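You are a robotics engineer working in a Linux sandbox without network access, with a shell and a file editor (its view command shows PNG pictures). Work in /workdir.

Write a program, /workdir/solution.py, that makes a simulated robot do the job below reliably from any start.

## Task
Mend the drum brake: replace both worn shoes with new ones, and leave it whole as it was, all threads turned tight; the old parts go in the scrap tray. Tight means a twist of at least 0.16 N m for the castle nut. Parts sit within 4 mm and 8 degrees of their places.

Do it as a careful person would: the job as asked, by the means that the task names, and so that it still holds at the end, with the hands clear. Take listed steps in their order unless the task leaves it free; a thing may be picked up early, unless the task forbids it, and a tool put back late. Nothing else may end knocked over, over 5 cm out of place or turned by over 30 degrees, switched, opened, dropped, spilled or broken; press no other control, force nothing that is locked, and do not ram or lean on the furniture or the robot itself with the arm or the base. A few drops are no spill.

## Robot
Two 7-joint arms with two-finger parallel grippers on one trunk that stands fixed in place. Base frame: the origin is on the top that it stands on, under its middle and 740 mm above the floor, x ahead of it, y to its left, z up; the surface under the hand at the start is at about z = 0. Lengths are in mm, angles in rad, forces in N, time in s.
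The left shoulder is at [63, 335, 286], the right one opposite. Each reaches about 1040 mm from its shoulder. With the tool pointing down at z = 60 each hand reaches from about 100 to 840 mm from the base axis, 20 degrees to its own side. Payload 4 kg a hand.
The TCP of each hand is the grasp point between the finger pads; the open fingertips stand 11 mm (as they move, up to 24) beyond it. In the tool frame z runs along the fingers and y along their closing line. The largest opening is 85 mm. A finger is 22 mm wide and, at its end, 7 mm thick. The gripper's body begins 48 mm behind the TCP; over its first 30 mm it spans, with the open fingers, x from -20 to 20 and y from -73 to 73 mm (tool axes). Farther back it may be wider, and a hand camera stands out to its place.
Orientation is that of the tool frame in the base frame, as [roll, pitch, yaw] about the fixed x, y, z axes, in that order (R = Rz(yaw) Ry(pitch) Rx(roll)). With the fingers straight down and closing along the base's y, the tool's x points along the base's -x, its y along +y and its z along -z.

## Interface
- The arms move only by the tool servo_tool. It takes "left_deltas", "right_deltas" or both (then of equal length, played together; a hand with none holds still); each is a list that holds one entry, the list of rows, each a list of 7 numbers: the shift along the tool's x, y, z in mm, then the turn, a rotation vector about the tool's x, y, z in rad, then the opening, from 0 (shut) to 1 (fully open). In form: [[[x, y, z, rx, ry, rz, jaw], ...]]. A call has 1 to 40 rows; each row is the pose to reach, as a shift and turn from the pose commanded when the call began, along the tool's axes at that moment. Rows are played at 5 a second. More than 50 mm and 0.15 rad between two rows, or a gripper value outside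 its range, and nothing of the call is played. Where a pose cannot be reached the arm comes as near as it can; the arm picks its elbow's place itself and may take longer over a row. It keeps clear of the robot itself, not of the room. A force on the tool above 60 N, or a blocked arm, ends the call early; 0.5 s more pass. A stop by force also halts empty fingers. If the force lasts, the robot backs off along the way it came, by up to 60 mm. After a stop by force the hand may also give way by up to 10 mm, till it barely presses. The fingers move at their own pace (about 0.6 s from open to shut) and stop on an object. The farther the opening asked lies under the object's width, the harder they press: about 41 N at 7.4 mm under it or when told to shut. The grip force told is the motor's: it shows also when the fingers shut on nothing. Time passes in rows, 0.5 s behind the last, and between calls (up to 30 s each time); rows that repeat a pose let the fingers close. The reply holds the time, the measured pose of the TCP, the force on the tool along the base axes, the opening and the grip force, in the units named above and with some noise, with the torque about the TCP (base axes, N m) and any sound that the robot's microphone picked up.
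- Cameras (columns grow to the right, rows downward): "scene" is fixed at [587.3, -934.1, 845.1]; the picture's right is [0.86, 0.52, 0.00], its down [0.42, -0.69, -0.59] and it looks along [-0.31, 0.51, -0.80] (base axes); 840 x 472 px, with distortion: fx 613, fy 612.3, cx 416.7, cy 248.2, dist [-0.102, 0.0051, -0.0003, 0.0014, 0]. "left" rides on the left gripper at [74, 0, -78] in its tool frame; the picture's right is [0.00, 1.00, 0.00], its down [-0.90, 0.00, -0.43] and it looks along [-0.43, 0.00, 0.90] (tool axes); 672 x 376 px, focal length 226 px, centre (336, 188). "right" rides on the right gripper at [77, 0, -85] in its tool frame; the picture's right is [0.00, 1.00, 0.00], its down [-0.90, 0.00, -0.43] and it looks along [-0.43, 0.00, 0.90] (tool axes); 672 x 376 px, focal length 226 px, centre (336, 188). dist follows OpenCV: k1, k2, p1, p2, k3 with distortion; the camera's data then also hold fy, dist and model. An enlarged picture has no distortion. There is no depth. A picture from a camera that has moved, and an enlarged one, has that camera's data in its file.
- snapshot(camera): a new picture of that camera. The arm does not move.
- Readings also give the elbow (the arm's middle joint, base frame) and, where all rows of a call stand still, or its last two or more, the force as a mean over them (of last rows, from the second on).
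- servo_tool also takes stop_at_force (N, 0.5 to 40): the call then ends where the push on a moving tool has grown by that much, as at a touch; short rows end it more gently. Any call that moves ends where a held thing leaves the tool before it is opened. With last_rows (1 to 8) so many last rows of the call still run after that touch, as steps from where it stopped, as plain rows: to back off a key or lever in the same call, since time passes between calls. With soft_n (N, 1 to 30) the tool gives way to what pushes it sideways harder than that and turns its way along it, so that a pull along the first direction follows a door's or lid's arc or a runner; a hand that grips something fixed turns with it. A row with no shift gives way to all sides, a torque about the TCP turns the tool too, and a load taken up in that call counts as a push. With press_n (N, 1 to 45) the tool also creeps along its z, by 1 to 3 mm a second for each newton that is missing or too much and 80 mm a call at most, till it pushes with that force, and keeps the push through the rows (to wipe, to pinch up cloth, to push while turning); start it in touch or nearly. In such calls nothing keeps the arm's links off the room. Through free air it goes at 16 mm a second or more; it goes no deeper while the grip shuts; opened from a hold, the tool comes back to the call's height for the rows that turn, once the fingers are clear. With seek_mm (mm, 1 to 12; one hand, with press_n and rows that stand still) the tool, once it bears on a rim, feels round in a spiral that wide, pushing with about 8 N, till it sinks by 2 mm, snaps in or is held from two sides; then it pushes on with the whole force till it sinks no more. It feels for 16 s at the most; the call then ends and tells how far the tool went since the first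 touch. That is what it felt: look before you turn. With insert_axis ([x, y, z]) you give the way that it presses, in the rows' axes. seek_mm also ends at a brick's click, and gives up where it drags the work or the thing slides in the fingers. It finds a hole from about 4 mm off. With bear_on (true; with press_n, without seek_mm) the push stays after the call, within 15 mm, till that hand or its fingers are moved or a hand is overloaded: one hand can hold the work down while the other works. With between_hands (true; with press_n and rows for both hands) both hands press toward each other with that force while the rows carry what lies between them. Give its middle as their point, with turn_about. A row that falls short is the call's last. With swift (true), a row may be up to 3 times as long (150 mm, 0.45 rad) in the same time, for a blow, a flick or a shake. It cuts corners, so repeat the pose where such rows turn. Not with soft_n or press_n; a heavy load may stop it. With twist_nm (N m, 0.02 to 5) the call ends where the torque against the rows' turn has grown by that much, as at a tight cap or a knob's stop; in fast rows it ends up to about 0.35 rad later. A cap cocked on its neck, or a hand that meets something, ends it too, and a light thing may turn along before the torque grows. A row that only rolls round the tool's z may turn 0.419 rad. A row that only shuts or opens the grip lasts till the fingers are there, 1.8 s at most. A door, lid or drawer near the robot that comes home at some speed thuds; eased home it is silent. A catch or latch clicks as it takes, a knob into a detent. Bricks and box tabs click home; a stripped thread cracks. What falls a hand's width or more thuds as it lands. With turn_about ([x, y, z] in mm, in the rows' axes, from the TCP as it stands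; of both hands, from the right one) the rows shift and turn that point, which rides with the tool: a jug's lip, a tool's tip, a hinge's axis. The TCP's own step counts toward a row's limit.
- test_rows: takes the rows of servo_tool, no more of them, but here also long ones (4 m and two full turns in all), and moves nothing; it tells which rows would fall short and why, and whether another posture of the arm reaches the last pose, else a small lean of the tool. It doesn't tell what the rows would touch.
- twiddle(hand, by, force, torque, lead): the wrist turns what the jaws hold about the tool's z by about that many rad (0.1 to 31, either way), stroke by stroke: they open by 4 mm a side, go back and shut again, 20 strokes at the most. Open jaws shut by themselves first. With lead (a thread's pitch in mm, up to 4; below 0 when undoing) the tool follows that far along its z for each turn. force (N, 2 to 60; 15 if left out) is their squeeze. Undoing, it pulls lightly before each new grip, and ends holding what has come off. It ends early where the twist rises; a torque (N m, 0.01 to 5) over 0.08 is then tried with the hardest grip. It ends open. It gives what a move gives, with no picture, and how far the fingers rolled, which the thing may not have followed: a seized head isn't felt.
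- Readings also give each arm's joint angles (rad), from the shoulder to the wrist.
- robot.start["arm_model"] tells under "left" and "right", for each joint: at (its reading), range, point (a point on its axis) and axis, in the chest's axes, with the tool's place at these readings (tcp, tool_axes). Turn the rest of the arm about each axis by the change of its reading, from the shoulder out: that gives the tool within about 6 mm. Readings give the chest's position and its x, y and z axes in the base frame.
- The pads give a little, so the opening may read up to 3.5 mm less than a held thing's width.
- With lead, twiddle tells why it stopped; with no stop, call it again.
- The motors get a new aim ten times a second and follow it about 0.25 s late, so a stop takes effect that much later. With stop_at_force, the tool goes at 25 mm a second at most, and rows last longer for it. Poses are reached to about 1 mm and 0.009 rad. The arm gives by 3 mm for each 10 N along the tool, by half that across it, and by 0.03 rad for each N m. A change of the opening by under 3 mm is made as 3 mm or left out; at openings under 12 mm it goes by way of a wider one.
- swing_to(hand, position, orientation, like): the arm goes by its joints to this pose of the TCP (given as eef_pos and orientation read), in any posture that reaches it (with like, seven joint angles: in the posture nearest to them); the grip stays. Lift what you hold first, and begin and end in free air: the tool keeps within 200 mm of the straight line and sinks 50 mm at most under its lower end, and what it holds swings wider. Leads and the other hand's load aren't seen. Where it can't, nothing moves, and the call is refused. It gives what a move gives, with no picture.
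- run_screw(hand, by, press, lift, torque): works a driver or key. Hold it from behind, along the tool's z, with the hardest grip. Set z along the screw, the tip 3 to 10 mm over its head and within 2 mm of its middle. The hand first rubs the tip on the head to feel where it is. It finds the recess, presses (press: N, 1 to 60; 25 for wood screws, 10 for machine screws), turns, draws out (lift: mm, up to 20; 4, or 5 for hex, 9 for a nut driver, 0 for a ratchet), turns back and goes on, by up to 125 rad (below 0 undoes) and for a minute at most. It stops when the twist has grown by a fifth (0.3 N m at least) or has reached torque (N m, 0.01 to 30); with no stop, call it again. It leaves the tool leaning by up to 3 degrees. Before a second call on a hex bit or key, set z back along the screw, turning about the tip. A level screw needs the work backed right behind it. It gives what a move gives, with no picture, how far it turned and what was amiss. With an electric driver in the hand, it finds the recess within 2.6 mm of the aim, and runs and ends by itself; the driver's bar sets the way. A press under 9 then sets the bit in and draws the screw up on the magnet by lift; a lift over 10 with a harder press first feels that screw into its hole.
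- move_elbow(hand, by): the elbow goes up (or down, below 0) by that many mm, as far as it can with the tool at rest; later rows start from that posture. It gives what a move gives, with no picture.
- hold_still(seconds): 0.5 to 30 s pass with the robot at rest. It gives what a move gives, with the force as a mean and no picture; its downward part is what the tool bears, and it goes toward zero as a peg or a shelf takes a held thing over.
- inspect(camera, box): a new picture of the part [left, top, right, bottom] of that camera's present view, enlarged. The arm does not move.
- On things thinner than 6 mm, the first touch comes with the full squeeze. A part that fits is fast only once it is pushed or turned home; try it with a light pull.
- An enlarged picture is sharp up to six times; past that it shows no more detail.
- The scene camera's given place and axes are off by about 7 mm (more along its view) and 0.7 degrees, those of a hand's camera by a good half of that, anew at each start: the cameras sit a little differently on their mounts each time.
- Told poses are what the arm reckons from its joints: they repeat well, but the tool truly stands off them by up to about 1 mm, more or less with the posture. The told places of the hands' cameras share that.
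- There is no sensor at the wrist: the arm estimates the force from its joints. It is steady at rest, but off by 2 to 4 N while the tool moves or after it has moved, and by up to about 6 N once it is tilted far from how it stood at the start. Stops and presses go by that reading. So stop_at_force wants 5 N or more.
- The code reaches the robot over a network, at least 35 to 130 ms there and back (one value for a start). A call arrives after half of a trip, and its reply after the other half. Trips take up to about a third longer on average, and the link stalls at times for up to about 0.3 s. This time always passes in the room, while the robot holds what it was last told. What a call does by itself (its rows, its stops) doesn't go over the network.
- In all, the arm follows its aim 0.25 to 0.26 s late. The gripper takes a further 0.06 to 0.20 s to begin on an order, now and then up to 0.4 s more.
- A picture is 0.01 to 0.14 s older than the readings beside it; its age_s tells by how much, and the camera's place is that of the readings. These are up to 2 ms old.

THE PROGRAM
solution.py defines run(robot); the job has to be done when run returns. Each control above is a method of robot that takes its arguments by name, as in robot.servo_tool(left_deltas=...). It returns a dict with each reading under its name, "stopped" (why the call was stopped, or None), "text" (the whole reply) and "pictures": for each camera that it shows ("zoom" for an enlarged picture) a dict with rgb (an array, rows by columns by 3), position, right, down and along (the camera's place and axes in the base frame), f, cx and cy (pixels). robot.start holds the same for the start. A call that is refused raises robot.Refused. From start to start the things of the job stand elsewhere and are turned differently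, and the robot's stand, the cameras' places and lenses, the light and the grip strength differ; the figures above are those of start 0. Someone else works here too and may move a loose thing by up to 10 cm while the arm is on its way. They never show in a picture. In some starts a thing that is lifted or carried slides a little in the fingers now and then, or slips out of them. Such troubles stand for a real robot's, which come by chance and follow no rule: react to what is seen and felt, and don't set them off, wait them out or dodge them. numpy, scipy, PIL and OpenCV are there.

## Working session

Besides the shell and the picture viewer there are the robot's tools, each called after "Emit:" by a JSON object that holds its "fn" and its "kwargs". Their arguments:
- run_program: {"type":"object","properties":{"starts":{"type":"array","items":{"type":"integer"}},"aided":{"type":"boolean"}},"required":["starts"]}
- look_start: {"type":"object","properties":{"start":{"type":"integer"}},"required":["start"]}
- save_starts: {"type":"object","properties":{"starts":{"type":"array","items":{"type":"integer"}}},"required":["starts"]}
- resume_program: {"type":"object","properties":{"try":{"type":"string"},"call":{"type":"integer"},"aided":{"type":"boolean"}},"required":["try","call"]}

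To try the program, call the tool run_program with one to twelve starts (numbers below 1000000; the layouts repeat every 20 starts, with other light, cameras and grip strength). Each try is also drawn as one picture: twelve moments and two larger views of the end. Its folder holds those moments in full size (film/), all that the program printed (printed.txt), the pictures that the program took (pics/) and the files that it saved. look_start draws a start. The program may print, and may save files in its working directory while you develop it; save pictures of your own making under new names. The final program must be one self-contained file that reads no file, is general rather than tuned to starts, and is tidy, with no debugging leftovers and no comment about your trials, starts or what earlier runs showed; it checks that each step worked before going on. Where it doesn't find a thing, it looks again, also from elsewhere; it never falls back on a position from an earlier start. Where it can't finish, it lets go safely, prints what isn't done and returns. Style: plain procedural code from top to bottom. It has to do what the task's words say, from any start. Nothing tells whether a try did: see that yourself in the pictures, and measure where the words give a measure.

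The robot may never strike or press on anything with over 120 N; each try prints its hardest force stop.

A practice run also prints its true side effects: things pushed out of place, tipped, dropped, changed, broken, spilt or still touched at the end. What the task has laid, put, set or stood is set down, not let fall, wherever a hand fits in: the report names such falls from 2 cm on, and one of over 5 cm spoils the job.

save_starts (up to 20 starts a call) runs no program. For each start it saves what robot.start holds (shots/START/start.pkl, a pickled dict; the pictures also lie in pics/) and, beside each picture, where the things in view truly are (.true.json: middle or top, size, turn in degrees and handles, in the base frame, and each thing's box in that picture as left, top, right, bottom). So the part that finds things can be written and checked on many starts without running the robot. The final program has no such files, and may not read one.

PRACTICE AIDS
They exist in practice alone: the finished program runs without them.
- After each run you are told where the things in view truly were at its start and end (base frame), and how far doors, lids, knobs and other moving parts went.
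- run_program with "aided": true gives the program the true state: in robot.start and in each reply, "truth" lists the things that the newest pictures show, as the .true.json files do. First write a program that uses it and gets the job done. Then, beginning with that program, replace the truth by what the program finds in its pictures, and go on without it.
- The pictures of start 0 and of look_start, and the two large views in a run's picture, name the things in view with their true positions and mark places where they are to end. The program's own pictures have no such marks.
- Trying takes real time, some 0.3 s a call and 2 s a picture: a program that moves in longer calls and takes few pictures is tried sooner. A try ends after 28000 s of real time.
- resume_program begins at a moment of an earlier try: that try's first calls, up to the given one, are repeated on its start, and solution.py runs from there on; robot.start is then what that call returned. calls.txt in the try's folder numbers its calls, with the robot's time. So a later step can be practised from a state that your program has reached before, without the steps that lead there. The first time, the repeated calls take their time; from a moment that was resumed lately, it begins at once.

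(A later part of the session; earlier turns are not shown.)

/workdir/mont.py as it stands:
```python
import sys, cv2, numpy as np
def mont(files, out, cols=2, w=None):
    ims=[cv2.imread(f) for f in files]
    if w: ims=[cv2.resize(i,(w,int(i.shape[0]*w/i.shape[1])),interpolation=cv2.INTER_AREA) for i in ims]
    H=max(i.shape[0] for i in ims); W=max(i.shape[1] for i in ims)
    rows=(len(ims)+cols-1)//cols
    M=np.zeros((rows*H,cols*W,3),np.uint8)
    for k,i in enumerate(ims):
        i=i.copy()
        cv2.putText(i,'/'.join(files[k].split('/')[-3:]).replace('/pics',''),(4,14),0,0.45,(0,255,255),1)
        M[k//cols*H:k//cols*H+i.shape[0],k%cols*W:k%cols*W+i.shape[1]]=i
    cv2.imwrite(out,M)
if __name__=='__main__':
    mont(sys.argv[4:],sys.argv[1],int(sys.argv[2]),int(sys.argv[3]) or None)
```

Emit:
{"fn": "run_program", "kwargs": {"starts": [306,304,307,309,311,217], "aided": true}}

```text
start 306: the program ran to its end; ended at 164 s after 68 calls; force stops 0; side effects: none; picture: runs/042_start306/film.png
truly, at the start (base frame, mm): new brake shoe middle [284.0, -545.0, 14.0], turned 26.0 degrees; new brake shoe middle [456.0, -394.0, 14.0], turned -144.0 degrees; brake drum middle [262.0, -361.0, 74.0], turned -45.0 degrees; thick brass washer middle [262.0, -361.0, 104.0], turned -45.0 degrees; castle nut middle [262.0, -361.0, 114.0], turned -45.0 degrees; scrap tray top [124.0, -103.0, 4.0], turned -45.0 degrees; cork friction disc middle [516.0, -735.0, 28.0], turned -36.0 degrees; leaflet middle [553.0, -177.0, 133.0], turned -39.0 degrees; cork friction disc middle [622.0, -629.0, 28.0], turned -22.0 degrees; black spring plate middle [615.0, -834.0, 28.0], turned -37.0 degrees; cork friction disc middle [721.0, -728.0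, 28.0], turned -50.0 degrees
truly, at the end (base frame, mm): new brake shoe middle [284.0, -545.0, 14.0], turned 26.0 degrees; new brake shoe middle [456.0, -394.0, 14.0], turned -144.0 degrees; brake drum middle [262.0, -361.0, 74.0], turned -45.0 degrees; thick brass washer middle [262.0, -361.0, 104.0], turned -45.0 degrees; castle nut middle [262.0, -361.0, 114.0], turned -45.0 degrees; scrap tray top [124.0, -103.0, 4.0], turned -45.0 degrees; cork friction disc middle [622.0, -629.0, 28.0], turned -22.0 degrees; cork friction disc middle [516.0, -735.0, 28.0], turned -36.0 degrees; leaflet middle [553.0, -177.0, 133.0], turned -39.0 degrees; cork friction disc middle [721.0, -728.0, 28.0], turned -50.0 degrees; black spring plate middle [615.0, -834.0, 28.0], turned -37.0 degrees
{'n': 6, 'm': 3, 'k': 2, 'miss': 'second new shoe'} {'brake': '[ 261.7 -360.7   -0. ] y45.0 t0.0', 'tray': '[ 124.1 -104.4    0. ] y134.9 t0.0', 'first new shoe': '[ 484.  -374.2    0. ] y-143.8 t0.0', 'second new shoe': '[ 254.8 -560.4    0. ] y26.6 t0.0'}
The brake is mended.

start 304: the program ran to its end; ended at 130 s after 53 calls; force stops 0; side effects: none; picture: runs/042_start304/film.png
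truly, at the start (base frame, mm): new brake shoe middle [353.0, -598.0, 14.0], turned 43.0 degrees; new brake shoe middle [525.0, -620.0, 14.0], turned -36.0 degrees; brake drum middle [297.0, -396.0, 74.0], turned -45.0 degrees; thick brass washer middle [297.0, -396.0, 104.0], turned -45.0 degrees; castle nut middle [297.0, -396.0, 114.0], turned -45.0 degrees; cork friction disc middle [552.0, -771.0, 28.0], turned -36.0 degrees; cork friction disc middle [658.0, -665.0, 28.0], turned -22.0 degrees; leaflet middle [519.0, -265.0, 133.0], turned -26.0 degrees; black spring plate middle [651.0, -870.0, 28.0], turned -37.0 degrees
truly, at the end (base frame, mm): new brake shoe middle [353.0, -598.0, 14.0], turned 43.0 degrees; new brake shoe middle [525.0, -620.0, 14.0], turned -36.0 degrees; brake drum middle [297.0, -396.0, 74.0], turned -45.0 degrees; thick brass washer middle [297.0, -396.0, 104.0], turned -45.0 degrees; castle nut middle [297.0, -396.0, 114.0], turned -45.0 degrees; scrap tray top [159.0, -138.0, 4.0], turned -45.0 degrees; cork friction disc middle [552.0, -771.0, 28.0], turned -36.0 degrees; cork friction disc middle [658.0, -665.0, 28.0], turned -22.0 degrees; leaflet middle [519.0, -265.0, 133.0], turned -26.0 degrees; black spring plate middle [651.0, -870.0, 28.0], turned -37.0 degrees; cork friction disc middle [757.0, -764.0, 28.0], turned -50.0 degrees
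{'n': 6, 'm': 1, 'k': 2, 'miss': 'tray'} {'brake': '[ 297.3 -396.7    0. ] y44.7 t0.0', 'first new shoe': '[ 498.2 -602.6    0. ] y-36.6 t0.0', 'second new shoe': '[ 329.1 -623.6    0. ] y43.6 t0.0', 'tray': '[ 161.3 -140.1    0. ] y134.6 t0.0'}
The brake is mended.

start 307: the program ran to its end; ended at 130 s after 53 calls; force stops 0; side effects: none; picture: runs/042_start307/film.png
truly, at the start (base frame, mm): new brake shoe middle [497.0, -555.0, 14.0], turned 100.0 degrees; new brake shoe middle [514.0, -739.0, 14.0], turned -94.0 degrees; brake drum middle [368.0, -467.0, 74.0], turned -45.0 degrees; thick brass washer middle [368.0, -467.0, 104.0], turned -45.0 degrees; castle nut middle [368.0, -467.0, 114.0], turned -45.0 degrees; scrap tray top [230.0, -209.0, 4.0], turned -45.0 degrees; leaflet middle [496.0, -135.0, 133.0], turned -32.0 degrees
truly, at the end (base frame, mm): new brake shoe middle [497.0, -555.0, 14.0], turned 100.0 degrees; new brake shoe middle [514.0, -739.0, 14.0], turned -94.0 degrees; brake drum middle [368.0, -467.0, 74.0], turned -45.0 degrees; thick brass washer middle [368.0, -467.0, 104.0], turned -45.0 degrees; castle nut middle [368.0, -467.0, 114.0], turned -45.0 degrees; scrap tray top [230.0, -209.0, 4.0], turned -45.0 degrees; cork friction disc middle [728.0, -735.0, 28.0], turned -22.0 degrees; cork friction disc middle [622.0, -841.0, 28.0], turned -36.0 degrees; cork friction disc middle [827.0, -834.0, 28.0], turned -50.0 degrees; black spring plate middle [721.0, -940.0, 28.0], turned -37.0 degrees
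{'n': 6, 'm': 1, 'k': 2, 'miss': 'tray'} {'brake': '[ 369.  -467.1    0. ] y45.0 t0.0', 'first new shoe': '[ 518.3 -708.9   -0. ] y-94.4 t0.0', 'second new shoe': '[ 506.  -589.3    0. ] y100.1 t0.0', 'tray': '[ 233.5 -210.8    0. ] y135.5 t0.0'}
The brake is mended.

start 309: the program ran to its end; ended at 127 s after 52 calls; force stops 0; side effects: none; picture: runs/042_start309/film.png
truly, at the start (base frame, mm): new brake shoe middle [300.0, -542.0, 14.0], turned -88.0 degrees; new brake shoe middle [399.0, -647.0, 14.0], turned 128.0 degrees; brake drum middle [297.0, -396.0, 74.0], turned -45.0 degrees; thick brass washer middle [297.0, -396.0, 104.0], turned -45.0 degrees; castle nut middle [297.0, -396.0, 114.0], turned -45.0 degrees; scrap tray top [159.0, -138.0, 4.0], turned -45.0 degrees; leaflet middle [429.0, -89.0, 133.0], turned -40.0 degrees; cork friction disc middle [658.0, -665.0, 28.0], turned -22.0 degrees; cork friction disc middle [552.0, -771.0, 28.0], turned -36.0 degrees
truly, at the end (base frame, mm): new brake shoe middle [300.0, -542.0, 14.0], turned -88.0 degrees; new brake shoe middle [399.0, -647.0, 14.0], turned 128.0 degrees; brake drum middle [297.0, -396.0, 74.0], turned -45.0 degrees; thick brass washer middle [297.0, -396.0, 104.0], turned -45.0 degrees; castle nut middle [297.0, -396.0, 114.0], turned -45.0 degrees; cork friction disc middle [552.0, -771.0, 28.0], turned -36.0 degrees; cork friction disc middle [658.0, -665.0, 28.0], turned -22.0 degrees; leaflet middle [429.0, -89.0, 133.0], turned -40.0 degrees; black spring plate middle [651.0, -870.0, 28.0], turned -37.0 degrees; cork friction disc middle [757.0, -764.0, 28.0], turned -50.0 degrees
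{'n': 6, 'm': 1, 'k': 2, 'miss': 'tray'} {'brake': '[ 296.7 -396.4    0. ] y44.9 t0.0', 'first new shoe': '[ 297.5 -510.4   -0. ] y-87.7 t0.0', 'second new shoe': '[ 419.2 -674.5   -0. ] y129.0 t0.0', 'tray': '[ 160.2 -139.4    0. ] y134.9 t0.0'}
The brake is mended.

start 311: the program ran to its end; ended at 158 s after 65 calls; force stops 0; side effects: none; picture: runs/042_start311/film.png
truly, at the start (base frame, mm): new brake shoe middle [375.0, -559.0, 14.0], turned 96.0 degrees; new brake shoe middle [411.0, -269.0, 14.0], turned -101.0 degrees; brake drum middle [262.0, -361.0, 74.0], turned -45.0 degrees; thick brass washer middle [262.0, -361.0, 104.0], turned -45.0 degrees; castle nut middle [262.0, -361.0, 114.0], turned -45.0 degrees; scrap tray top [124.0, -103.0, 4.0], turned -45.0 degrees; leaflet middle [535.0, -125.0, 133.0], turned -42.0 degrees
truly, at the end (base frame, mm): new brake shoe middle [375.0, -559.0, 14.0], turned 96.0 degrees; new brake shoe middle [411.0, -269.0, 14.0], turned -101.0 degrees; brake drum middle [262.0, -361.0, 74.0], turned -45.0 degrees; thick brass washer middle [262.0, -361.0, 104.0], turned -45.0 degrees; castle nut middle [262.0, -361.0, 114.0], turned -45.0 degrees; scrap tray top [124.0, -103.0, 4.0], turned -45.0 degrees; leaflet middle [535.0, -125.0, 133.0], turned -42.0 degrees; cork friction disc middle [622.0, -629.0, 28.0], turned -22.0 degrees; cork friction disc middle [516.0, -735.0, 28.0], turned -36.0 degrees
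{'n': 6, 'm': 3, 'k': 2, 'miss': 'second new shoe'} {'brake': '[ 262.1 -360.7    0. ] y45.0 t0.0', 'tray': '[ 125.9 -104.     0. ] y134.3 t0.0', 'first new shoe': '[ 418.  -235.5    0. ] y-101.2 t0.0', 'second new shoe': '[ 380.2 -593.1    0. ] y96.5 t0.0'}
The brake is mended.

start 217: the program ran to its end; ended at 192 s after 80 calls; force stops 0; side effects: none; picture: runs/042_start217/film.png
truly, at the start (base frame, mm): new brake shoe middle [353.0, -560.0, 14.0], turned 165.0 degrees; new brake shoe middle [493.0, -437.0, 14.0], turned -46.0 degrees; brake drum middle [297.0, -396.0, 74.0], turned -45.0 degrees; thick brass washer middle [297.0, -396.0, 104.0], turned -45.0 degrees; castle nut middle [297.0, -396.0, 114.0], turned -45.0 degrees; scrap tray top [159.0, -138.0, 4.0], turned -45.0 degrees; leaflet middle [443.0, -52.0, 133.0], turned -53.0 degrees
truly, at the end (base frame, mm): new brake shoe middle [353.0, -560.0, 14.0], turned 165.0 degrees; new brake shoe middle [493.0, -437.0, 14.0], turned -46.0 degrees; brake drum middle [297.0, -396.0, 74.0], turned -45.0 degrees; thick brass washer middle [297.0, -396.0, 104.0], turned -45.0 degrees; castle nut middle [297.0, -396.0, 114.0], turned -45.0 degrees; scrap tray top [159.0, -138.0, 4.0], turned -45.0 degrees; cork friction disc middle [658.0, -665.0, 28.0], turned -22.0 degrees; cork friction disc middle [552.0, -771.0, 28.0], turned -36.0 degrees; leaflet middle [443.0, -52.0, 133.0], turned -53.0 degrees; cork friction disc middle [757.0, -764.0, 28.0], turned -50.0 degrees
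{'n': 10, 'm': 3, 'k': 4, 'miss': 'second new shoe'} {'brake': '[ 296.9 -396.1   -0. ] y44.9 t0.0', 'tray': '[ 160.4 -139.6    0. ] y134.9 t0.0', 'first new shoe': '[ 469.3 -413.     0. ] y-46.1 t0.0', 'second new shoe': '[ 385.4 -569.3    0. ] y165.3 t0.0'}
The brake is mended.
```

```bash
cd /workdir; grep -h "first [0-9]\|!\|elbow" runs/042_start{306,217,307}/log.txt; cat src/*.py > solution.py; python3 dev/lint.py; awk 'length>120' solution.py; grep -c "" solution.py; cp -r src tmp/src_run043
```

```text
  2    5 first 1 0.295 [ 268. -354.    0.] y45.0 t0.0
  2    5 first 2 0.314 [ 259. -360.    0.] y45.0 t0.0
 10   18 first 3 0.518 [ 268. -351.    0.] y45.0 t0.0
 10   18 first 4 0.512 [ 265. -363.    0.] y45.0 t0.0
 17   26 first 5 0.498 [ 268. -351.    0.] y45.0 t0.0
 17   26 first 6 0.447 [ 262. -366.    0.] y45.0 t0.0
 66  159     !  ['right hand out of reach, approached as far as the arm can: row 1'] [395.2, -544.8, 259.6]
  2    6 first 1 0.334 [ 289. -399.    0.] y50.0 t0.0
  2    6 first 2 0.626 [ 298. -396.    0.] y45.0 t0.0
 10   17 first 3 0.367 [ 292. -393.    0.] y45.0 t0.0
 10   17 first 4 0.543 [ 298. -396.    0.] y45.0 t0.0
 16   25 first 5 0.343 [ 289. -399.    0.] y50.0 t0.0
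 16   25 first 6 0.564 [ 295. -396.    0.] y45.0 t0.0
 24   38 first 7 0.368 [ 292. -393.    0.] y45.0 t0.0
 24   38 first 8 0.465 [ 298. -396.    0.] y45.0 t0.0
 31   54 first 9 0.369 [ 292. -393.    0.] y45.0 t0.0
 31   54 first 10 0.467 [ 295. -393.    0.] y45.0 t0.0
  2    6 first 1 0.443 [ 376. -477.    0.] y45.0 t0.0
  2    6 first 2 0.804 [ 367. -471.    0.] y45.0 t0.0
 10   18 first 3 0.423 [ 376. -477.    0.] y45.0 t0.0
 10   18 first 4 0.638 [ 373. -465.    0.] y45.0 t0.0
 17   26 first 5 0.414 [ 376. -477.    0.] y45.0 t0.0
 17   26 first 6 0.620 [ 373. -468.    0.] y45.0 t0.0
unused top: ['run']
run UNDEFINED {'trouble'}
no docstring: ['wrap', 'shifted', 'raised', 'yaw_of', 'tilt_of', 'levelled', 'block', 'hexagon', 'kind', 'shape', 'held_pose', 'gap_between', 'lattice', 'camera_of', 'blur', 'slopes', 'best_of', 'wrist_of', 'turns', 'on_spindle'] 1866
1865
```

Emit:
{"fn": "run_program", "kwargs": {"starts": [312,313,314,315,316,317,318,319,320,321,324,326]}}

```text
start 312: the program ran to its end; ended at 1165 s after 299 calls; force stops 0; side effects: none; picture: runs/043_start312/film.png
truly, at the start (base frame, mm): new brake shoe middle [453.0, -449.0, 14.0], turned 143.0 degrees; new brake shoe middle [364.0, -568.0, 14.0], turned -59.0 degrees; brake drum middle [297.0, -396.0, 74.0], turned -45.0 degrees; thick brass washer middle [297.0, -396.0, 104.0], turned -45.0 degrees; castle nut middle [297.0, -396.0, 114.0], turned -45.0 degrees; scrap tray top [159.0, -138.0, 4.0], turned -45.0 degrees; leaflet middle [511.0, -137.0, 133.0], turned -49.0 degrees; cork friction disc middle [658.0, -665.0, 28.0], turned -22.0 degrees; cork friction disc middle [552.0, -771.0, 28.0], turned -36.0 degrees
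truly, at the end (base frame, mm): new brake shoe middle [321.0, -420.0, 59.0], turned -44.0 degrees; new brake shoe middle [275.0, -373.0, 59.0], turned 134.0 degrees; brake drum middle [297.0, -397.0, 74.0], turned -45.0 degrees; thick brass washer middle [298.0, -396.0, 104.0], turned -45.0 degrees; castle nut middle [297.0, -396.0, 115.0], turned 130.0 degrees; worn shoe middle [127.0, -106.0, 18.0], turned -45.0 degrees; worn shoe middle [192.0, -172.0, 18.0], turned 135.0 degrees; scrap tray top [159.0, -138.0, 4.0], turned -45.0 degrees; leaflet middle [511.0, -137.0, 133.0], turned -49.0 degrees; scrap tray middle [159.0, -138.0, 18.0], turned -45.0 degrees
The brake is mended.

start 313: the program ran to its end; ended at 1170 s after 297 calls; force stops 0; side effects: none; picture: runs/043_start313/film.png
truly, at the start (base frame, mm): new brake shoe middle [261.0, -549.0, 14.0], turned 25.0 degrees; new brake shoe middle [457.0, -548.0, 14.0], turned -93.0 degrees; brake drum middle [297.0, -396.0, 74.0], turned -45.0 degrees; thick brass washer middle [297.0, -396.0, 104.0], turned -45.0 degrees; castle nut middle [297.0, -396.0, 114.0], turned -45.0 degrees; scrap tray top [159.0, -138.0, 4.0], turned -45.0 degrees; leaflet middle [467.0, -119.0, 133.0], turned -49.0 degrees; cork friction disc middle [552.0, -771.0, 28.0], turned -36.0 degrees; cork friction disc middle [658.0, -665.0, 28.0], turned -22.0 degrees
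truly, at the end (base frame, mm): new brake shoe middle [273.0, -372.0, 59.0], turned 135.0 degrees; brake drum middle [297.0, -396.0, 74.0], turned -45.0 degrees; thick brass washer middle [298.0, -396.0, 104.0], turned -46.0 degrees; castle nut middle [297.0, -396.0, 115.0], turned 134.0 degrees; worn shoe middle [127.0, -106.0, 18.0], turned -44.0 degrees; worn shoe middle [192.0, -170.0, 18.0], turned 135.0 degrees; scrap tray top [159.0, -138.0, 4.0], turned -45.0 degrees; leaflet middle [467.0, -119.0, 133.0], turned -49.0 degrees; scrap tray middle [159.0, -138.0, 18.0], turned -45.0 degrees
The brake is mended.

start 314: the program ran to its end; ended at 1136 s after 297 calls; force stops 0; side effects: none; picture: runs/043_start314/film.png
truly, at the start (base frame, mm): new brake shoe middle [521.0, -630.0, 14.0], turned 124.0 degrees; new brake shoe middle [307.0, -601.0, 14.0], turned -159.0 degrees; brake drum middle [368.0, -467.0, 74.0], turned -45.0 degrees; thick brass washer middle [368.0, -467.0, 104.0], turned -45.0 degrees; castle nut middle [368.0, -467.0, 114.0], turned -45.0 degrees; scrap tray top [230.0, -209.0, 4.0], turned -45.0 degrees; leaflet middle [622.0, -243.0, 133.0], turned -48.0 degrees
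truly, at the end (base frame, mm): new brake shoe middle [345.0, -444.0, 59.0], turned 134.0 degrees; brake drum middle [368.0, -466.0, 74.0], turned -45.0 degrees; thick brass washer middle [368.0, -467.0, 104.0], turned -45.0 degrees; castle nut middle [368.0, -467.0, 115.0], turned 133.0 degrees; worn shoe middle [198.0, -176.0, 18.0], turned -45.0 degrees; worn shoe middle [262.0, -243.0, 18.0], turned 135.0 degrees; scrap tray top [230.0, -209.0, 4.0], turned -45.0 degrees; leaflet middle [622.0, -243.0, 133.0], turned -48.0 degrees; scrap tray middle [230.0, -209.0, 18.0], turned -45.0 degrees
The brake is mended.

start 315: the program ran to its end; ended at 1177 s after 309 calls; force stops 0; side effects: none; picture: runs/043_start315/film.png
truly, at the start (base frame, mm): new brake shoe middle [488.0, -490.0, 14.0], turned 85.0 degrees; new brake shoe middle [408.0, -619.0, 14.0], turned -123.0 degrees; brake drum middle [297.0, -396.0, 74.0], turned -45.0 degrees; thick brass washer middle [297.0, -396.0, 104.0], turned -45.0 degrees; castle nut middle [297.0, -396.0, 114.0], turned -45.0 degrees; scrap tray top [159.0, -138.0, 4.0], turned -45.0 degrees; leaflet middle [499.0, -137.0, 133.0], turned -58.0 degrees; cork friction disc middle [658.0, -665.0, 28.0], turned -22.0 degrees; cork friction disc middle [552.0, -771.0, 28.0], turned -36.0 degrees; scrap tray middle [159.0, -138.0, 18.0], turned -45.0 degrees
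truly, at the end (base frame, mm): new brake shoe middle [323.0, -420.0, 59.0], turned -43.0 degrees; new brake shoe middle [275.0, -373.0, 59.0], turned 134.0 degrees; brake drum middle [298.0, -396.0, 74.0], turned -45.0 degrees; thick brass washer middle [298.0, -396.0, 104.0], turned -46.0 degrees; castle nut middle [297.0, -396.0, 115.0], turned 133.0 degrees; worn shoe middle [127.0, -106.0, 18.0], turned -45.0 degrees; worn shoe middle [192.0, -173.0, 18.0], turned 135.0 degrees; scrap tray top [159.0, -138.0, 4.0], turned -45.0 degrees; leaflet middle [499.0, -137.0, 133.0], turned -58.0 degrees; scrap tray middle [159.0, -138.0, 18.0], turned -45.0 degrees
The brake is mended.

start 316: the program ran to its end; ended at 1156 s after 299 calls; force stops 0; side effects: none; picture: runs/043_start316/film.png
truly, at the start (base frame, mm): new brake shoe middle [425.0, -336.0, 14.0], turned -178.0 degrees; new brake shoe middle [432.0, -580.0, 14.0], turned -27.0 degrees; brake drum middle [332.0, -431.0, 74.0], turned -45.0 degrees; thick brass washer middle [332.0, -431.0, 104.0], turned -45.0 degrees; castle nut middle [332.0, -431.0, 114.0], turned -45.0 degrees; scrap tray top [194.0, -173.0, 4.0], turned -45.0 degrees; leaflet middle [644.0, -259.0, 133.0], turned -49.0 degrees
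truly, at the end (base frame, mm): new brake shoe middle [356.0, -455.0, 59.0], turned -45.0 degrees; new brake shoe middle [310.0, -408.0, 59.0], turned 135.0 degrees; brake drum middle [333.0, -432.0, 74.0], turned -45.0 degrees; thick brass washer middle [333.0, -431.0, 104.0], turned -44.0 degrees; castle nut middle [332.0, -431.0, 115.0], turned 133.0 degrees; worn shoe middle [163.0, -141.0, 18.0], turned -45.0 degrees; worn shoe middle [227.0, -207.0, 18.0], turned 135.0 degrees; scrap tray top [194.0, -173.0, 4.0], turned -45.0 degrees; leaflet middle [644.0, -259.0, 133.0], turned -49.0 degrees; scrap tray middle [194.0, -173.0, 18.0], turned -45.0 degrees
The brake is mended.

start 317: the program ran to its end; ended at 1227 s after 312 calls; force stops 0; side effects: none; picture: runs/043_start317/film.png
truly, at the start (base frame, mm): new brake shoe middle [353.0, -560.0, 14.0], turned 165.0 degrees; new brake shoe middle [493.0, -437.0, 14.0], turned -46.0 degrees; brake drum middle [297.0, -396.0, 74.0], turned -45.0 degrees; thick brass washer middle [297.0, -396.0, 104.0], turned -45.0 degrees; castle nut middle [297.0, -396.0, 114.0], turned -45.0 degrees; scrap tray top [159.0, -138.0, 4.0], turned -45.0 degrees; leaflet middle [443.0, -52.0, 133.0], turned -53.0 degrees; cork friction disc middle [658.0, -665.0, 28.0], turned -22.0 degrees; cork friction disc middle [552.0, -771.0, 28.0], turned -36.0 degrees
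truly, at the end (base frame, mm): new brake shoe middle [275.0, -373.0, 59.0], turned 134.0 degrees; brake drum middle [297.0, -396.0, 74.0], turned -45.0 degrees; thick brass washer middle [297.0, -395.0, 104.0], turned 46.0 degrees; castle nut middle [297.0, -396.0, 115.0], turned 133.0 degrees; worn shoe middle [128.0, -105.0, 18.0], turned -45.0 degrees; worn shoe middle [192.0, -171.0, 18.0], turned 135.0 degrees; scrap tray top [159.0, -138.0, 4.0], turned -45.0 degrees; scrap tray middle [159.0, -138.0, 18.0], turned -45.0 degrees; leaflet middle [443.0, -52.0, 133.0], turned -53.0 degrees
The washer slipped out of the fingers.
The washer does not lie as expected. Looking for it.
The brake is mended.

start 318: the program ran to its end; ended at 1159 s after 297 calls; force stops 0; side effects: none; picture: runs/043_start318/film.png
truly, at the start (base frame, mm): new brake shoe middle [209.0, -502.0, 14.0], turned 38.0 degrees; new brake shoe middle [482.0, -525.0, 14.0], turned -179.0 degrees; brake drum middle [297.0, -396.0, 74.0], turned -45.0 degrees; thick brass washer middle [297.0, -396.0, 104.0], turned -45.0 degrees; castle nut middle [297.0, -396.0, 114.0], turned -45.0 degrees; scrap tray top [159.0, -138.0, 4.0], turned -45.0 degrees; leaflet middle [465.0, -113.0, 133.0], turned -57.0 degrees
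truly, at the end (base frame, mm): new brake shoe middle [274.0, -372.0, 59.0], turned 134.0 degrees; brake drum middle [297.0, -395.0, 74.0], turned -45.0 degrees; thick brass washer middle [297.0, -396.0, 104.0], turned -49.0 degrees; castle nut middle [297.0, -396.0, 115.0], turned 134.0 degrees; worn shoe middle [128.0, -105.0, 18.0], turned -45.0 degrees; worn shoe middle [191.0, -169.0, 18.0], turned 135.0 degrees; scrap tray top [159.0, -138.0, 4.0], turned -45.0 degrees; leaflet middle [465.0, -113.0, 133.0], turned -57.0 degrees; scrap tray middle [159.0, -138.0, 18.0], turned -45.0 degrees
The brake is mended.

start 319: the program ran to its end; ended at 1368 s after 345 calls; force stops 0; side effects: none; picture: runs/043_start319/film.png
truly, at the start (base frame, mm): new brake shoe middle [370.0, -529.0, 14.0], turned -66.0 degrees; new brake shoe middle [491.0, -589.0, 14.0], turned 100.0 degrees; brake drum middle [297.0, -396.0, 74.0], turned -45.0 degrees; thick brass washer middle [297.0, -396.0, 104.0], turned -45.0 degrees; castle nut middle [297.0, -396.0, 114.0], turned -45.0 degrees; scrap tray top [159.0, -138.0, 4.0], turned -45.0 degrees; leaflet middle [473.0, -290.0, 133.0], turned -49.0 degrees
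truly, at the end (base frame, mm): new brake shoe middle [274.0, -373.0, 59.0], turned 135.0 degrees; brake drum middle [297.0, -397.0, 74.0], turned -45.0 degrees; thick brass washer middle [298.0, -396.0, 104.0], turned -45.0 degrees; castle nut middle [297.0, -396.0, 115.0], turned 132.0 degrees; worn shoe middle [128.0, -105.0, 18.0], turned -45.0 degrees; worn shoe middle [191.0, -170.0, 18.0], turned 134.0 degrees; scrap tray top [159.0, -138.0, 4.0], turned -45.0 degrees; leaflet middle [473.0, -290.0, 133.0], turned -49.0 degrees; scrap tray middle [159.0, -138.0, 18.0], turned -45.0 degrees
The second new shoe does not lie as expected. Looking for it.
The brake is mended.

start 320: the program ran to its end; ended at 1475 s after 384 calls; force stops 0; side effects: none; picture: runs/043_start320/film.png
truly, at the start (base frame, mm): new brake shoe middle [514.0, -534.0, 14.0], turned -74.0 degrees; new brake shoe middle [381.0, -604.0, 14.0], turned 57.0 degrees; brake drum middle [297.0, -396.0, 74.0], turned -45.0 degrees; thick brass washer middle [297.0, -396.0, 104.0], turned -45.0 degrees; castle nut middle [297.0, -396.0, 114.0], turned -45.0 degrees; scrap tray top [159.0, -138.0, 4.0], turned -45.0 degrees; leaflet middle [519.0, -146.0, 133.0], turned -41.0 degrees; cork friction disc middle [552.0, -771.0, 28.0], turned -36.0 degrees
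truly, at the end (base frame, mm): new brake shoe middle [274.0, -374.0, 59.0], turned 134.0 degrees; new brake shoe middle [321.0, -420.0, 59.0], turned -45.0 degrees; brake drum middle [297.0, -396.0, 74.0], turned -45.0 degrees; thick brass washer middle [296.0, -396.0, 104.0], turned -60.0 degrees; castle nut middle [297.0, -396.0, 115.0], turned 134.0 degrees; worn shoe middle [128.0, -106.0, 18.0], turned -45.0 degrees; worn shoe middle [192.0, -173.0, 18.0], turned 135.0 degrees; scrap tray top [159.0, -138.0, 4.0], turned -45.0 degrees; leaflet middle [519.0, -146.0, 133.0], turned -41.0 degrees; scrap tray middle [159.0, -138.0, 18.0], turned -45.0 degrees
The drum slipped out of the fingers.
The drum does not lie as expected. Looking for it.
The washer slipped out of the fingers.
The washer does not lie as expected. Looking for it.
The brake is mended.

start 321: the program ran to its end; ended at 1171 s after 301 calls; force stops 0; side effects: none; picture: runs/043_start321/film.png
truly, at the start (base frame, mm): new brake shoe middle [454.0, -645.0, 14.0], turned 134.0 degrees; new brake shoe middle [538.0, -549.0, 14.0], turned -129.0 degrees; brake drum middle [368.0, -467.0, 74.0], turned -45.0 degrees; thick brass washer middle [368.0, -467.0, 104.0], turned -45.0 degrees; castle nut middle [368.0, -467.0, 114.0], turned -45.0 degrees; scrap tray top [230.0, -209.0, 4.0], turned -45.0 degrees; leaflet middle [653.0, -310.0, 133.0], turned -60.0 degrees
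truly, at the end (base frame, mm): new brake shoe middle [345.0, -443.0, 59.0], turned 135.0 degrees; brake drum middle [368.0, -466.0, 74.0], turned -45.0 degrees; thick brass washer middle [368.0, -467.0, 104.0], turned -43.0 degrees; castle nut middle [368.0, -467.0, 115.0], turned 132.0 degrees; worn shoe middle [199.0, -176.0, 18.0], turned -45.0 degrees; worn shoe middle [263.0, -243.0, 18.0], turned 135.0 degrees; scrap tray top [230.0, -209.0, 4.0], turned -45.0 degrees; leaflet middle [653.0, -310.0, 133.0], turned -60.0 degrees; scrap tray middle [230.0, -209.0, 18.0], turned -45.0 degrees
The brake is mended.

start 324: the program ran to its end; ended at 1636 s after 424 calls; force stops 0; side effects: none; picture: runs/043_start324/film.png
truly, at the start (base frame, mm): new brake shoe middle [354.0, -598.0, 14.0], turned 43.0 degrees; new brake shoe middle [525.0, -620.0, 14.0], turned -36.0 degrees; brake drum middle [297.0, -396.0, 74.0], turned -45.0 degrees; thick brass washer middle [297.0, -396.0, 104.0], turned -45.0 degrees; castle nut middle [297.0, -396.0, 114.0], turned -45.0 degrees; scrap tray top [159.0, -138.0, 4.0], turned -45.0 degrees; leaflet middle [519.0, -265.0, 133.0], turned -26.0 degrees
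truly, at the end (base frame, mm): new brake shoe middle [321.0, -420.0, 59.0], turned -45.0 degrees; new brake shoe middle [275.0, -372.0, 59.0], turned 134.0 degrees; brake drum middle [297.0, -396.0, 74.0], turned -45.0 degrees; thick brass washer middle [298.0, -396.0, 104.0], turned -47.0 degrees; castle nut middle [297.0, -396.0, 115.0], turned 12.0 degrees; worn shoe middle [127.0, -106.0, 18.0], turned -45.0 degrees; worn shoe middle [192.0, -171.0, 18.0], turned 136.0 degrees; scrap tray top [159.0, -138.0, 4.0], turned -45.0 degrees; leaflet middle [519.0, -265.0, 133.0], turned -26.0 degrees; scrap tray middle [159.0, -138.0, 18.0], turned -45.0 degrees
The first new shoe does not lie as expected. Looking for it.
The nut slipped out of the fingers.
The nut does not lie as expected. Looking for it.
The nut does not lie as expected. Looking for it.
The nut does not lie as expected. Looking for it.
The brake is mended.

start 326: the program ran to its end; ended at 1187 s after 297 calls; force stops 0; side effects: none; picture: runs/043_start326/film.png
truly, at the start (base frame, mm): new brake shoe middle [284.0, -544.0, 14.0], turned 26.0 degrees; new brake shoe middle [456.0, -394.0, 14.0], turned -144.0 degrees; brake drum middle [262.0, -361.0, 74.0], turned -45.0 degrees; thick brass washer middle [262.0, -361.0, 104.0], turned -45.0 degrees; castle nut middle [262.0, -361.0, 114.0], turned -45.0 degrees; scrap tray top [124.0, -103.0, 4.0], turned -45.0 degrees; leaflet middle [553.0, -177.0, 133.0], turned -39.0 degrees; cork friction disc middle [622.0, -629.0, 28.0], turned -22.0 degrees; cork friction disc middle [516.0, -735.0, 28.0], turned -36.0 degrees
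truly, at the end (base frame, mm): new brake shoe middle [285.0, -384.0, 59.0], turned -45.0 degrees; new brake shoe middle [238.0, -338.0, 59.0], turned 135.0 degrees; brake drum middle [261.0, -361.0, 74.0], turned -45.0 degrees; thick brass washer middle [262.0, -361.0, 104.0], turned -46.0 degrees; castle nut middle [262.0, -361.0, 115.0], turned 132.0 degrees; worn shoe middle [92.0, -70.0, 18.0], turned -45.0 degrees; worn shoe middle [155.0, -136.0, 18.0], turned 135.0 degrees; scrap tray top [124.0, -103.0, 4.0], turned -45.0 degrees; scrap tray middle [124.0, -103.0, 18.0], turned -45.0 degrees; leaflet middle [553.0, -177.0, 133.0], turned -39.0 degrees
The brake is mended.
```

```bash
cd /workdir; ls runs/043_start313/pics | grep png | tail -22 | tr '\n' ' '; tail -70 runs/043_start313/calls.txt | awk '{printf "%s:%s ",$1,$4}'; python3 mont.py tmp/m.png 5 300 $(ls runs/043_start313/pics/*.png | tail -20)
```

```text
223_zoom.png 225_zoom.png 228_zoom.png 236_zoom.png 243_zoom.png 246_zoom.png 254_zoom.png 261_zoom.png 263_zoom.png 265_zoom.png 268_zoom.png 270_zoom.png 273_zoom.png 281_zoom.png 289_zoom.png 291_zoom.png 299_zoom.png 306_zoom.png 308_zoom.png 316_zoom.png 329_zoom.png 331_zoom.png 228:servo_tool 229:servo_tool 230:servo_tool 231:servo_tool 232:inspect 233:servo_tool 234:inspect 235:servo_tool 236:inspect 237:servo_tool 238:inspect 239:servo_tool 240:inspect 241:servo_tool 242:servo_tool 243:inspect 244:servo_tool 245:servo_tool 246:servo_tool 247:servo_tool 248:servo_tool 249:servo_tool 250:servo_tool 251:inspect 252:servo_tool 253:servo_tool 254:servo_tool 255:servo_tool 256:servo_tool 257:servo_tool 258:inspect 259:servo_tool 260:inspect 261:servo_tool 262:servo_tool 263:servo_tool 264:servo_tool 265:servo_tool 266:servo_tool 267:servo_tool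 268:inspect 269:servo_tool 270:servo_tool 271:servo_tool 272:servo_tool 273:servo_tool 274:inspect 275:servo_tool 276:inspect 277:servo_tool 278:servo_tool 279:servo_tool 280:servo_tool 281:servo_tool 282:servo_tool 283:servo_tool 284:inspect 285:servo_tool 286:servo_tool 287:twiddle 288:twiddle 289:twiddle 290:servo_tool 291:servo_tool 292:move_elbow 293:servo_tool 294:inspect 295:servo_tool 296:inspect 297:servo_tool 
```

View /workdir/tmp/m.png

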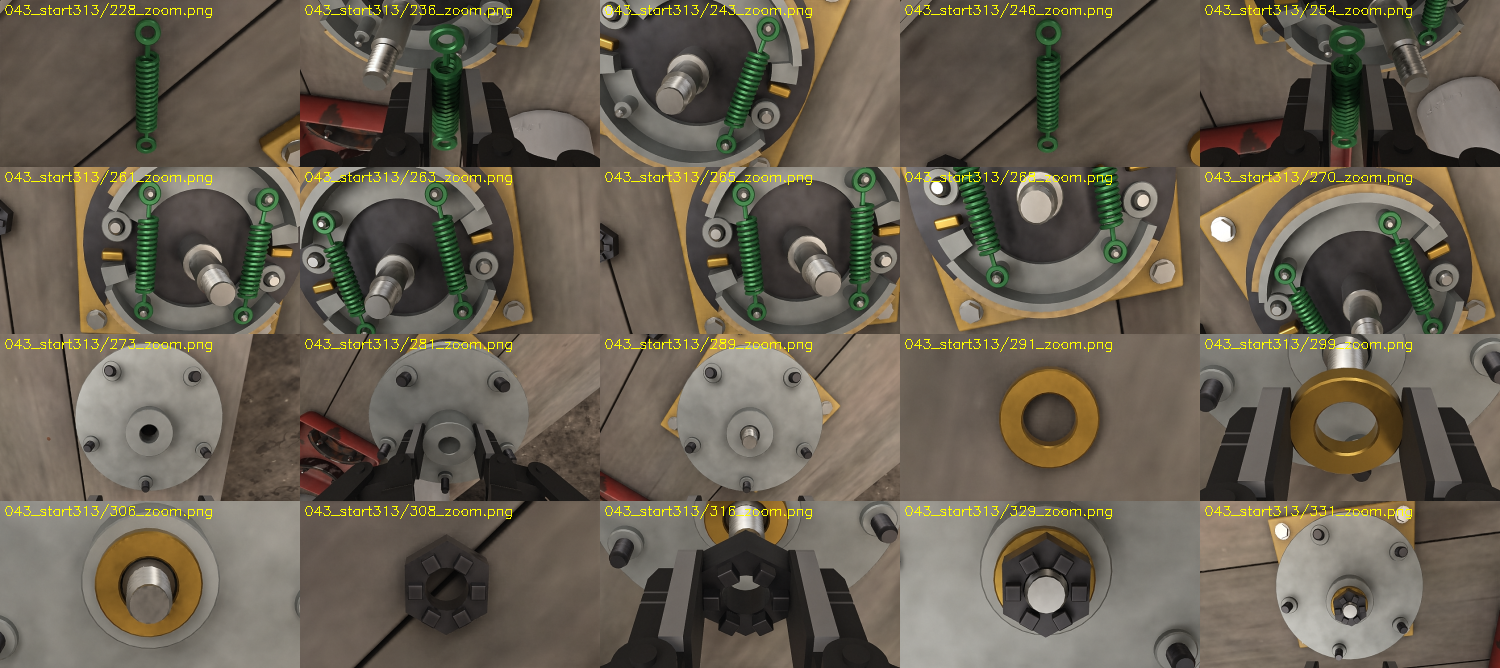

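View /workdir/runs/043_start324/film.png

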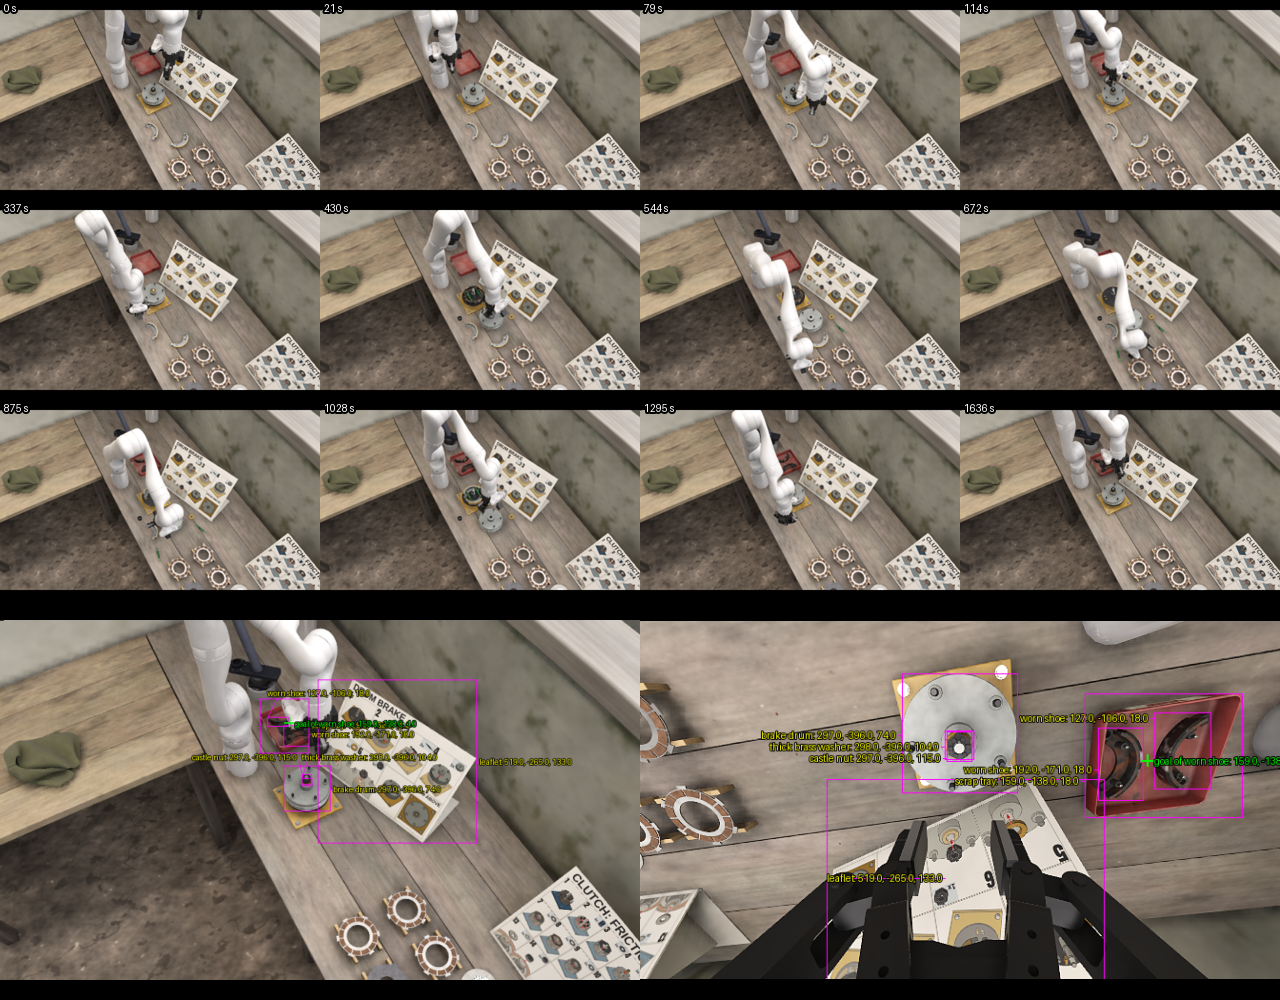

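```bash
cd /workdir; python3 - <<'E' > tmp/list.txt
import glob,cv2,numpy as np
for d in sorted(glob.glob('runs/043_*')):
    g=[]
    for f in sorted(glob.glob(d+'/pics/*.png')):
        im=cv2.imread(f).astype(int)
        if ((im[...,1]-np.maximum(im[...,0],im[...,2]))>25).mean()>0.02: g.append(f)
    print(g[-3])
E
python3 mont.py tmp/m.png 3 500 $(cat tmp/list.txt); cmp solution.py runs/043_start326/solution.py && echo same; grep -c twiddle runs/043_*/calls.txt | tr '\n' ' '; grep -n "#" solution.py | grep -v -- "-----"
```

```text
same
runs/043_start312/calls.txt:6 runs/043_start313/calls.txt:6 runs/043_start314/calls.txt:6 runs/043_start315/calls.txt:6 runs/043_start316/calls.txt:6 runs/043_start317/calls.txt:6 runs/043_start318/calls.txt:6 runs/043_start319/calls.txt:6 runs/043_start320/calls.txt:6 runs/043_start321/calls.txt:6 runs/043_start324/calls.txt:6 runs/043_start326/calls.txt:6 15:STATE = {}  # the arm, the map of the bench and the progress of the job
16:WORLD = {}  # the pose of each known thing that is not in the hand
```

View /workdir/tmp/m.png

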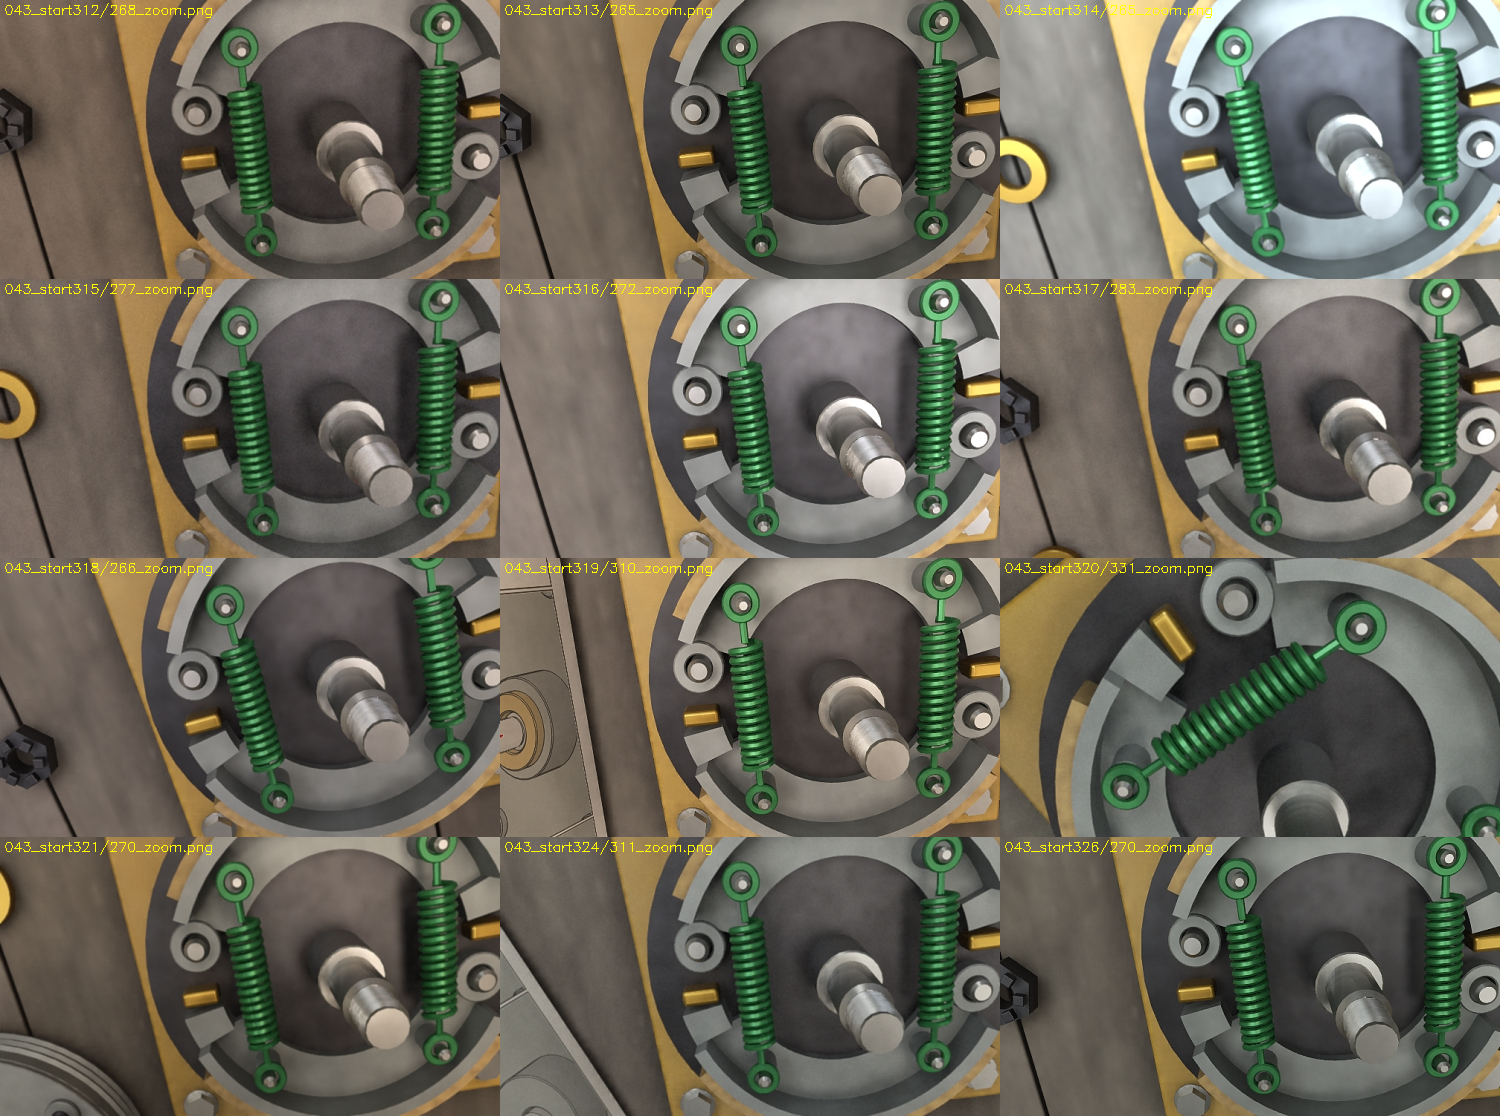

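```bash
cd /workdir; python3 mont.py tmp/m.png 4 350 $(ls runs/043_start320/pics/*.png | awk -F/ '{n=substr($4,1,3)+0} n>=326 && n<=345') $(ls runs/043_start320/pics/*.png | tail -2)
```

```text
(no output)
```

View /workdir/tmp/m.png

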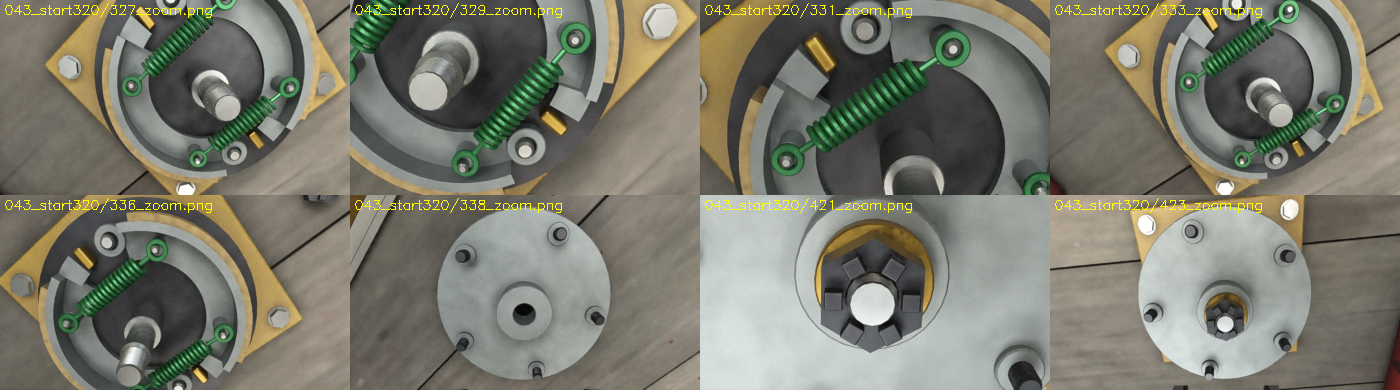

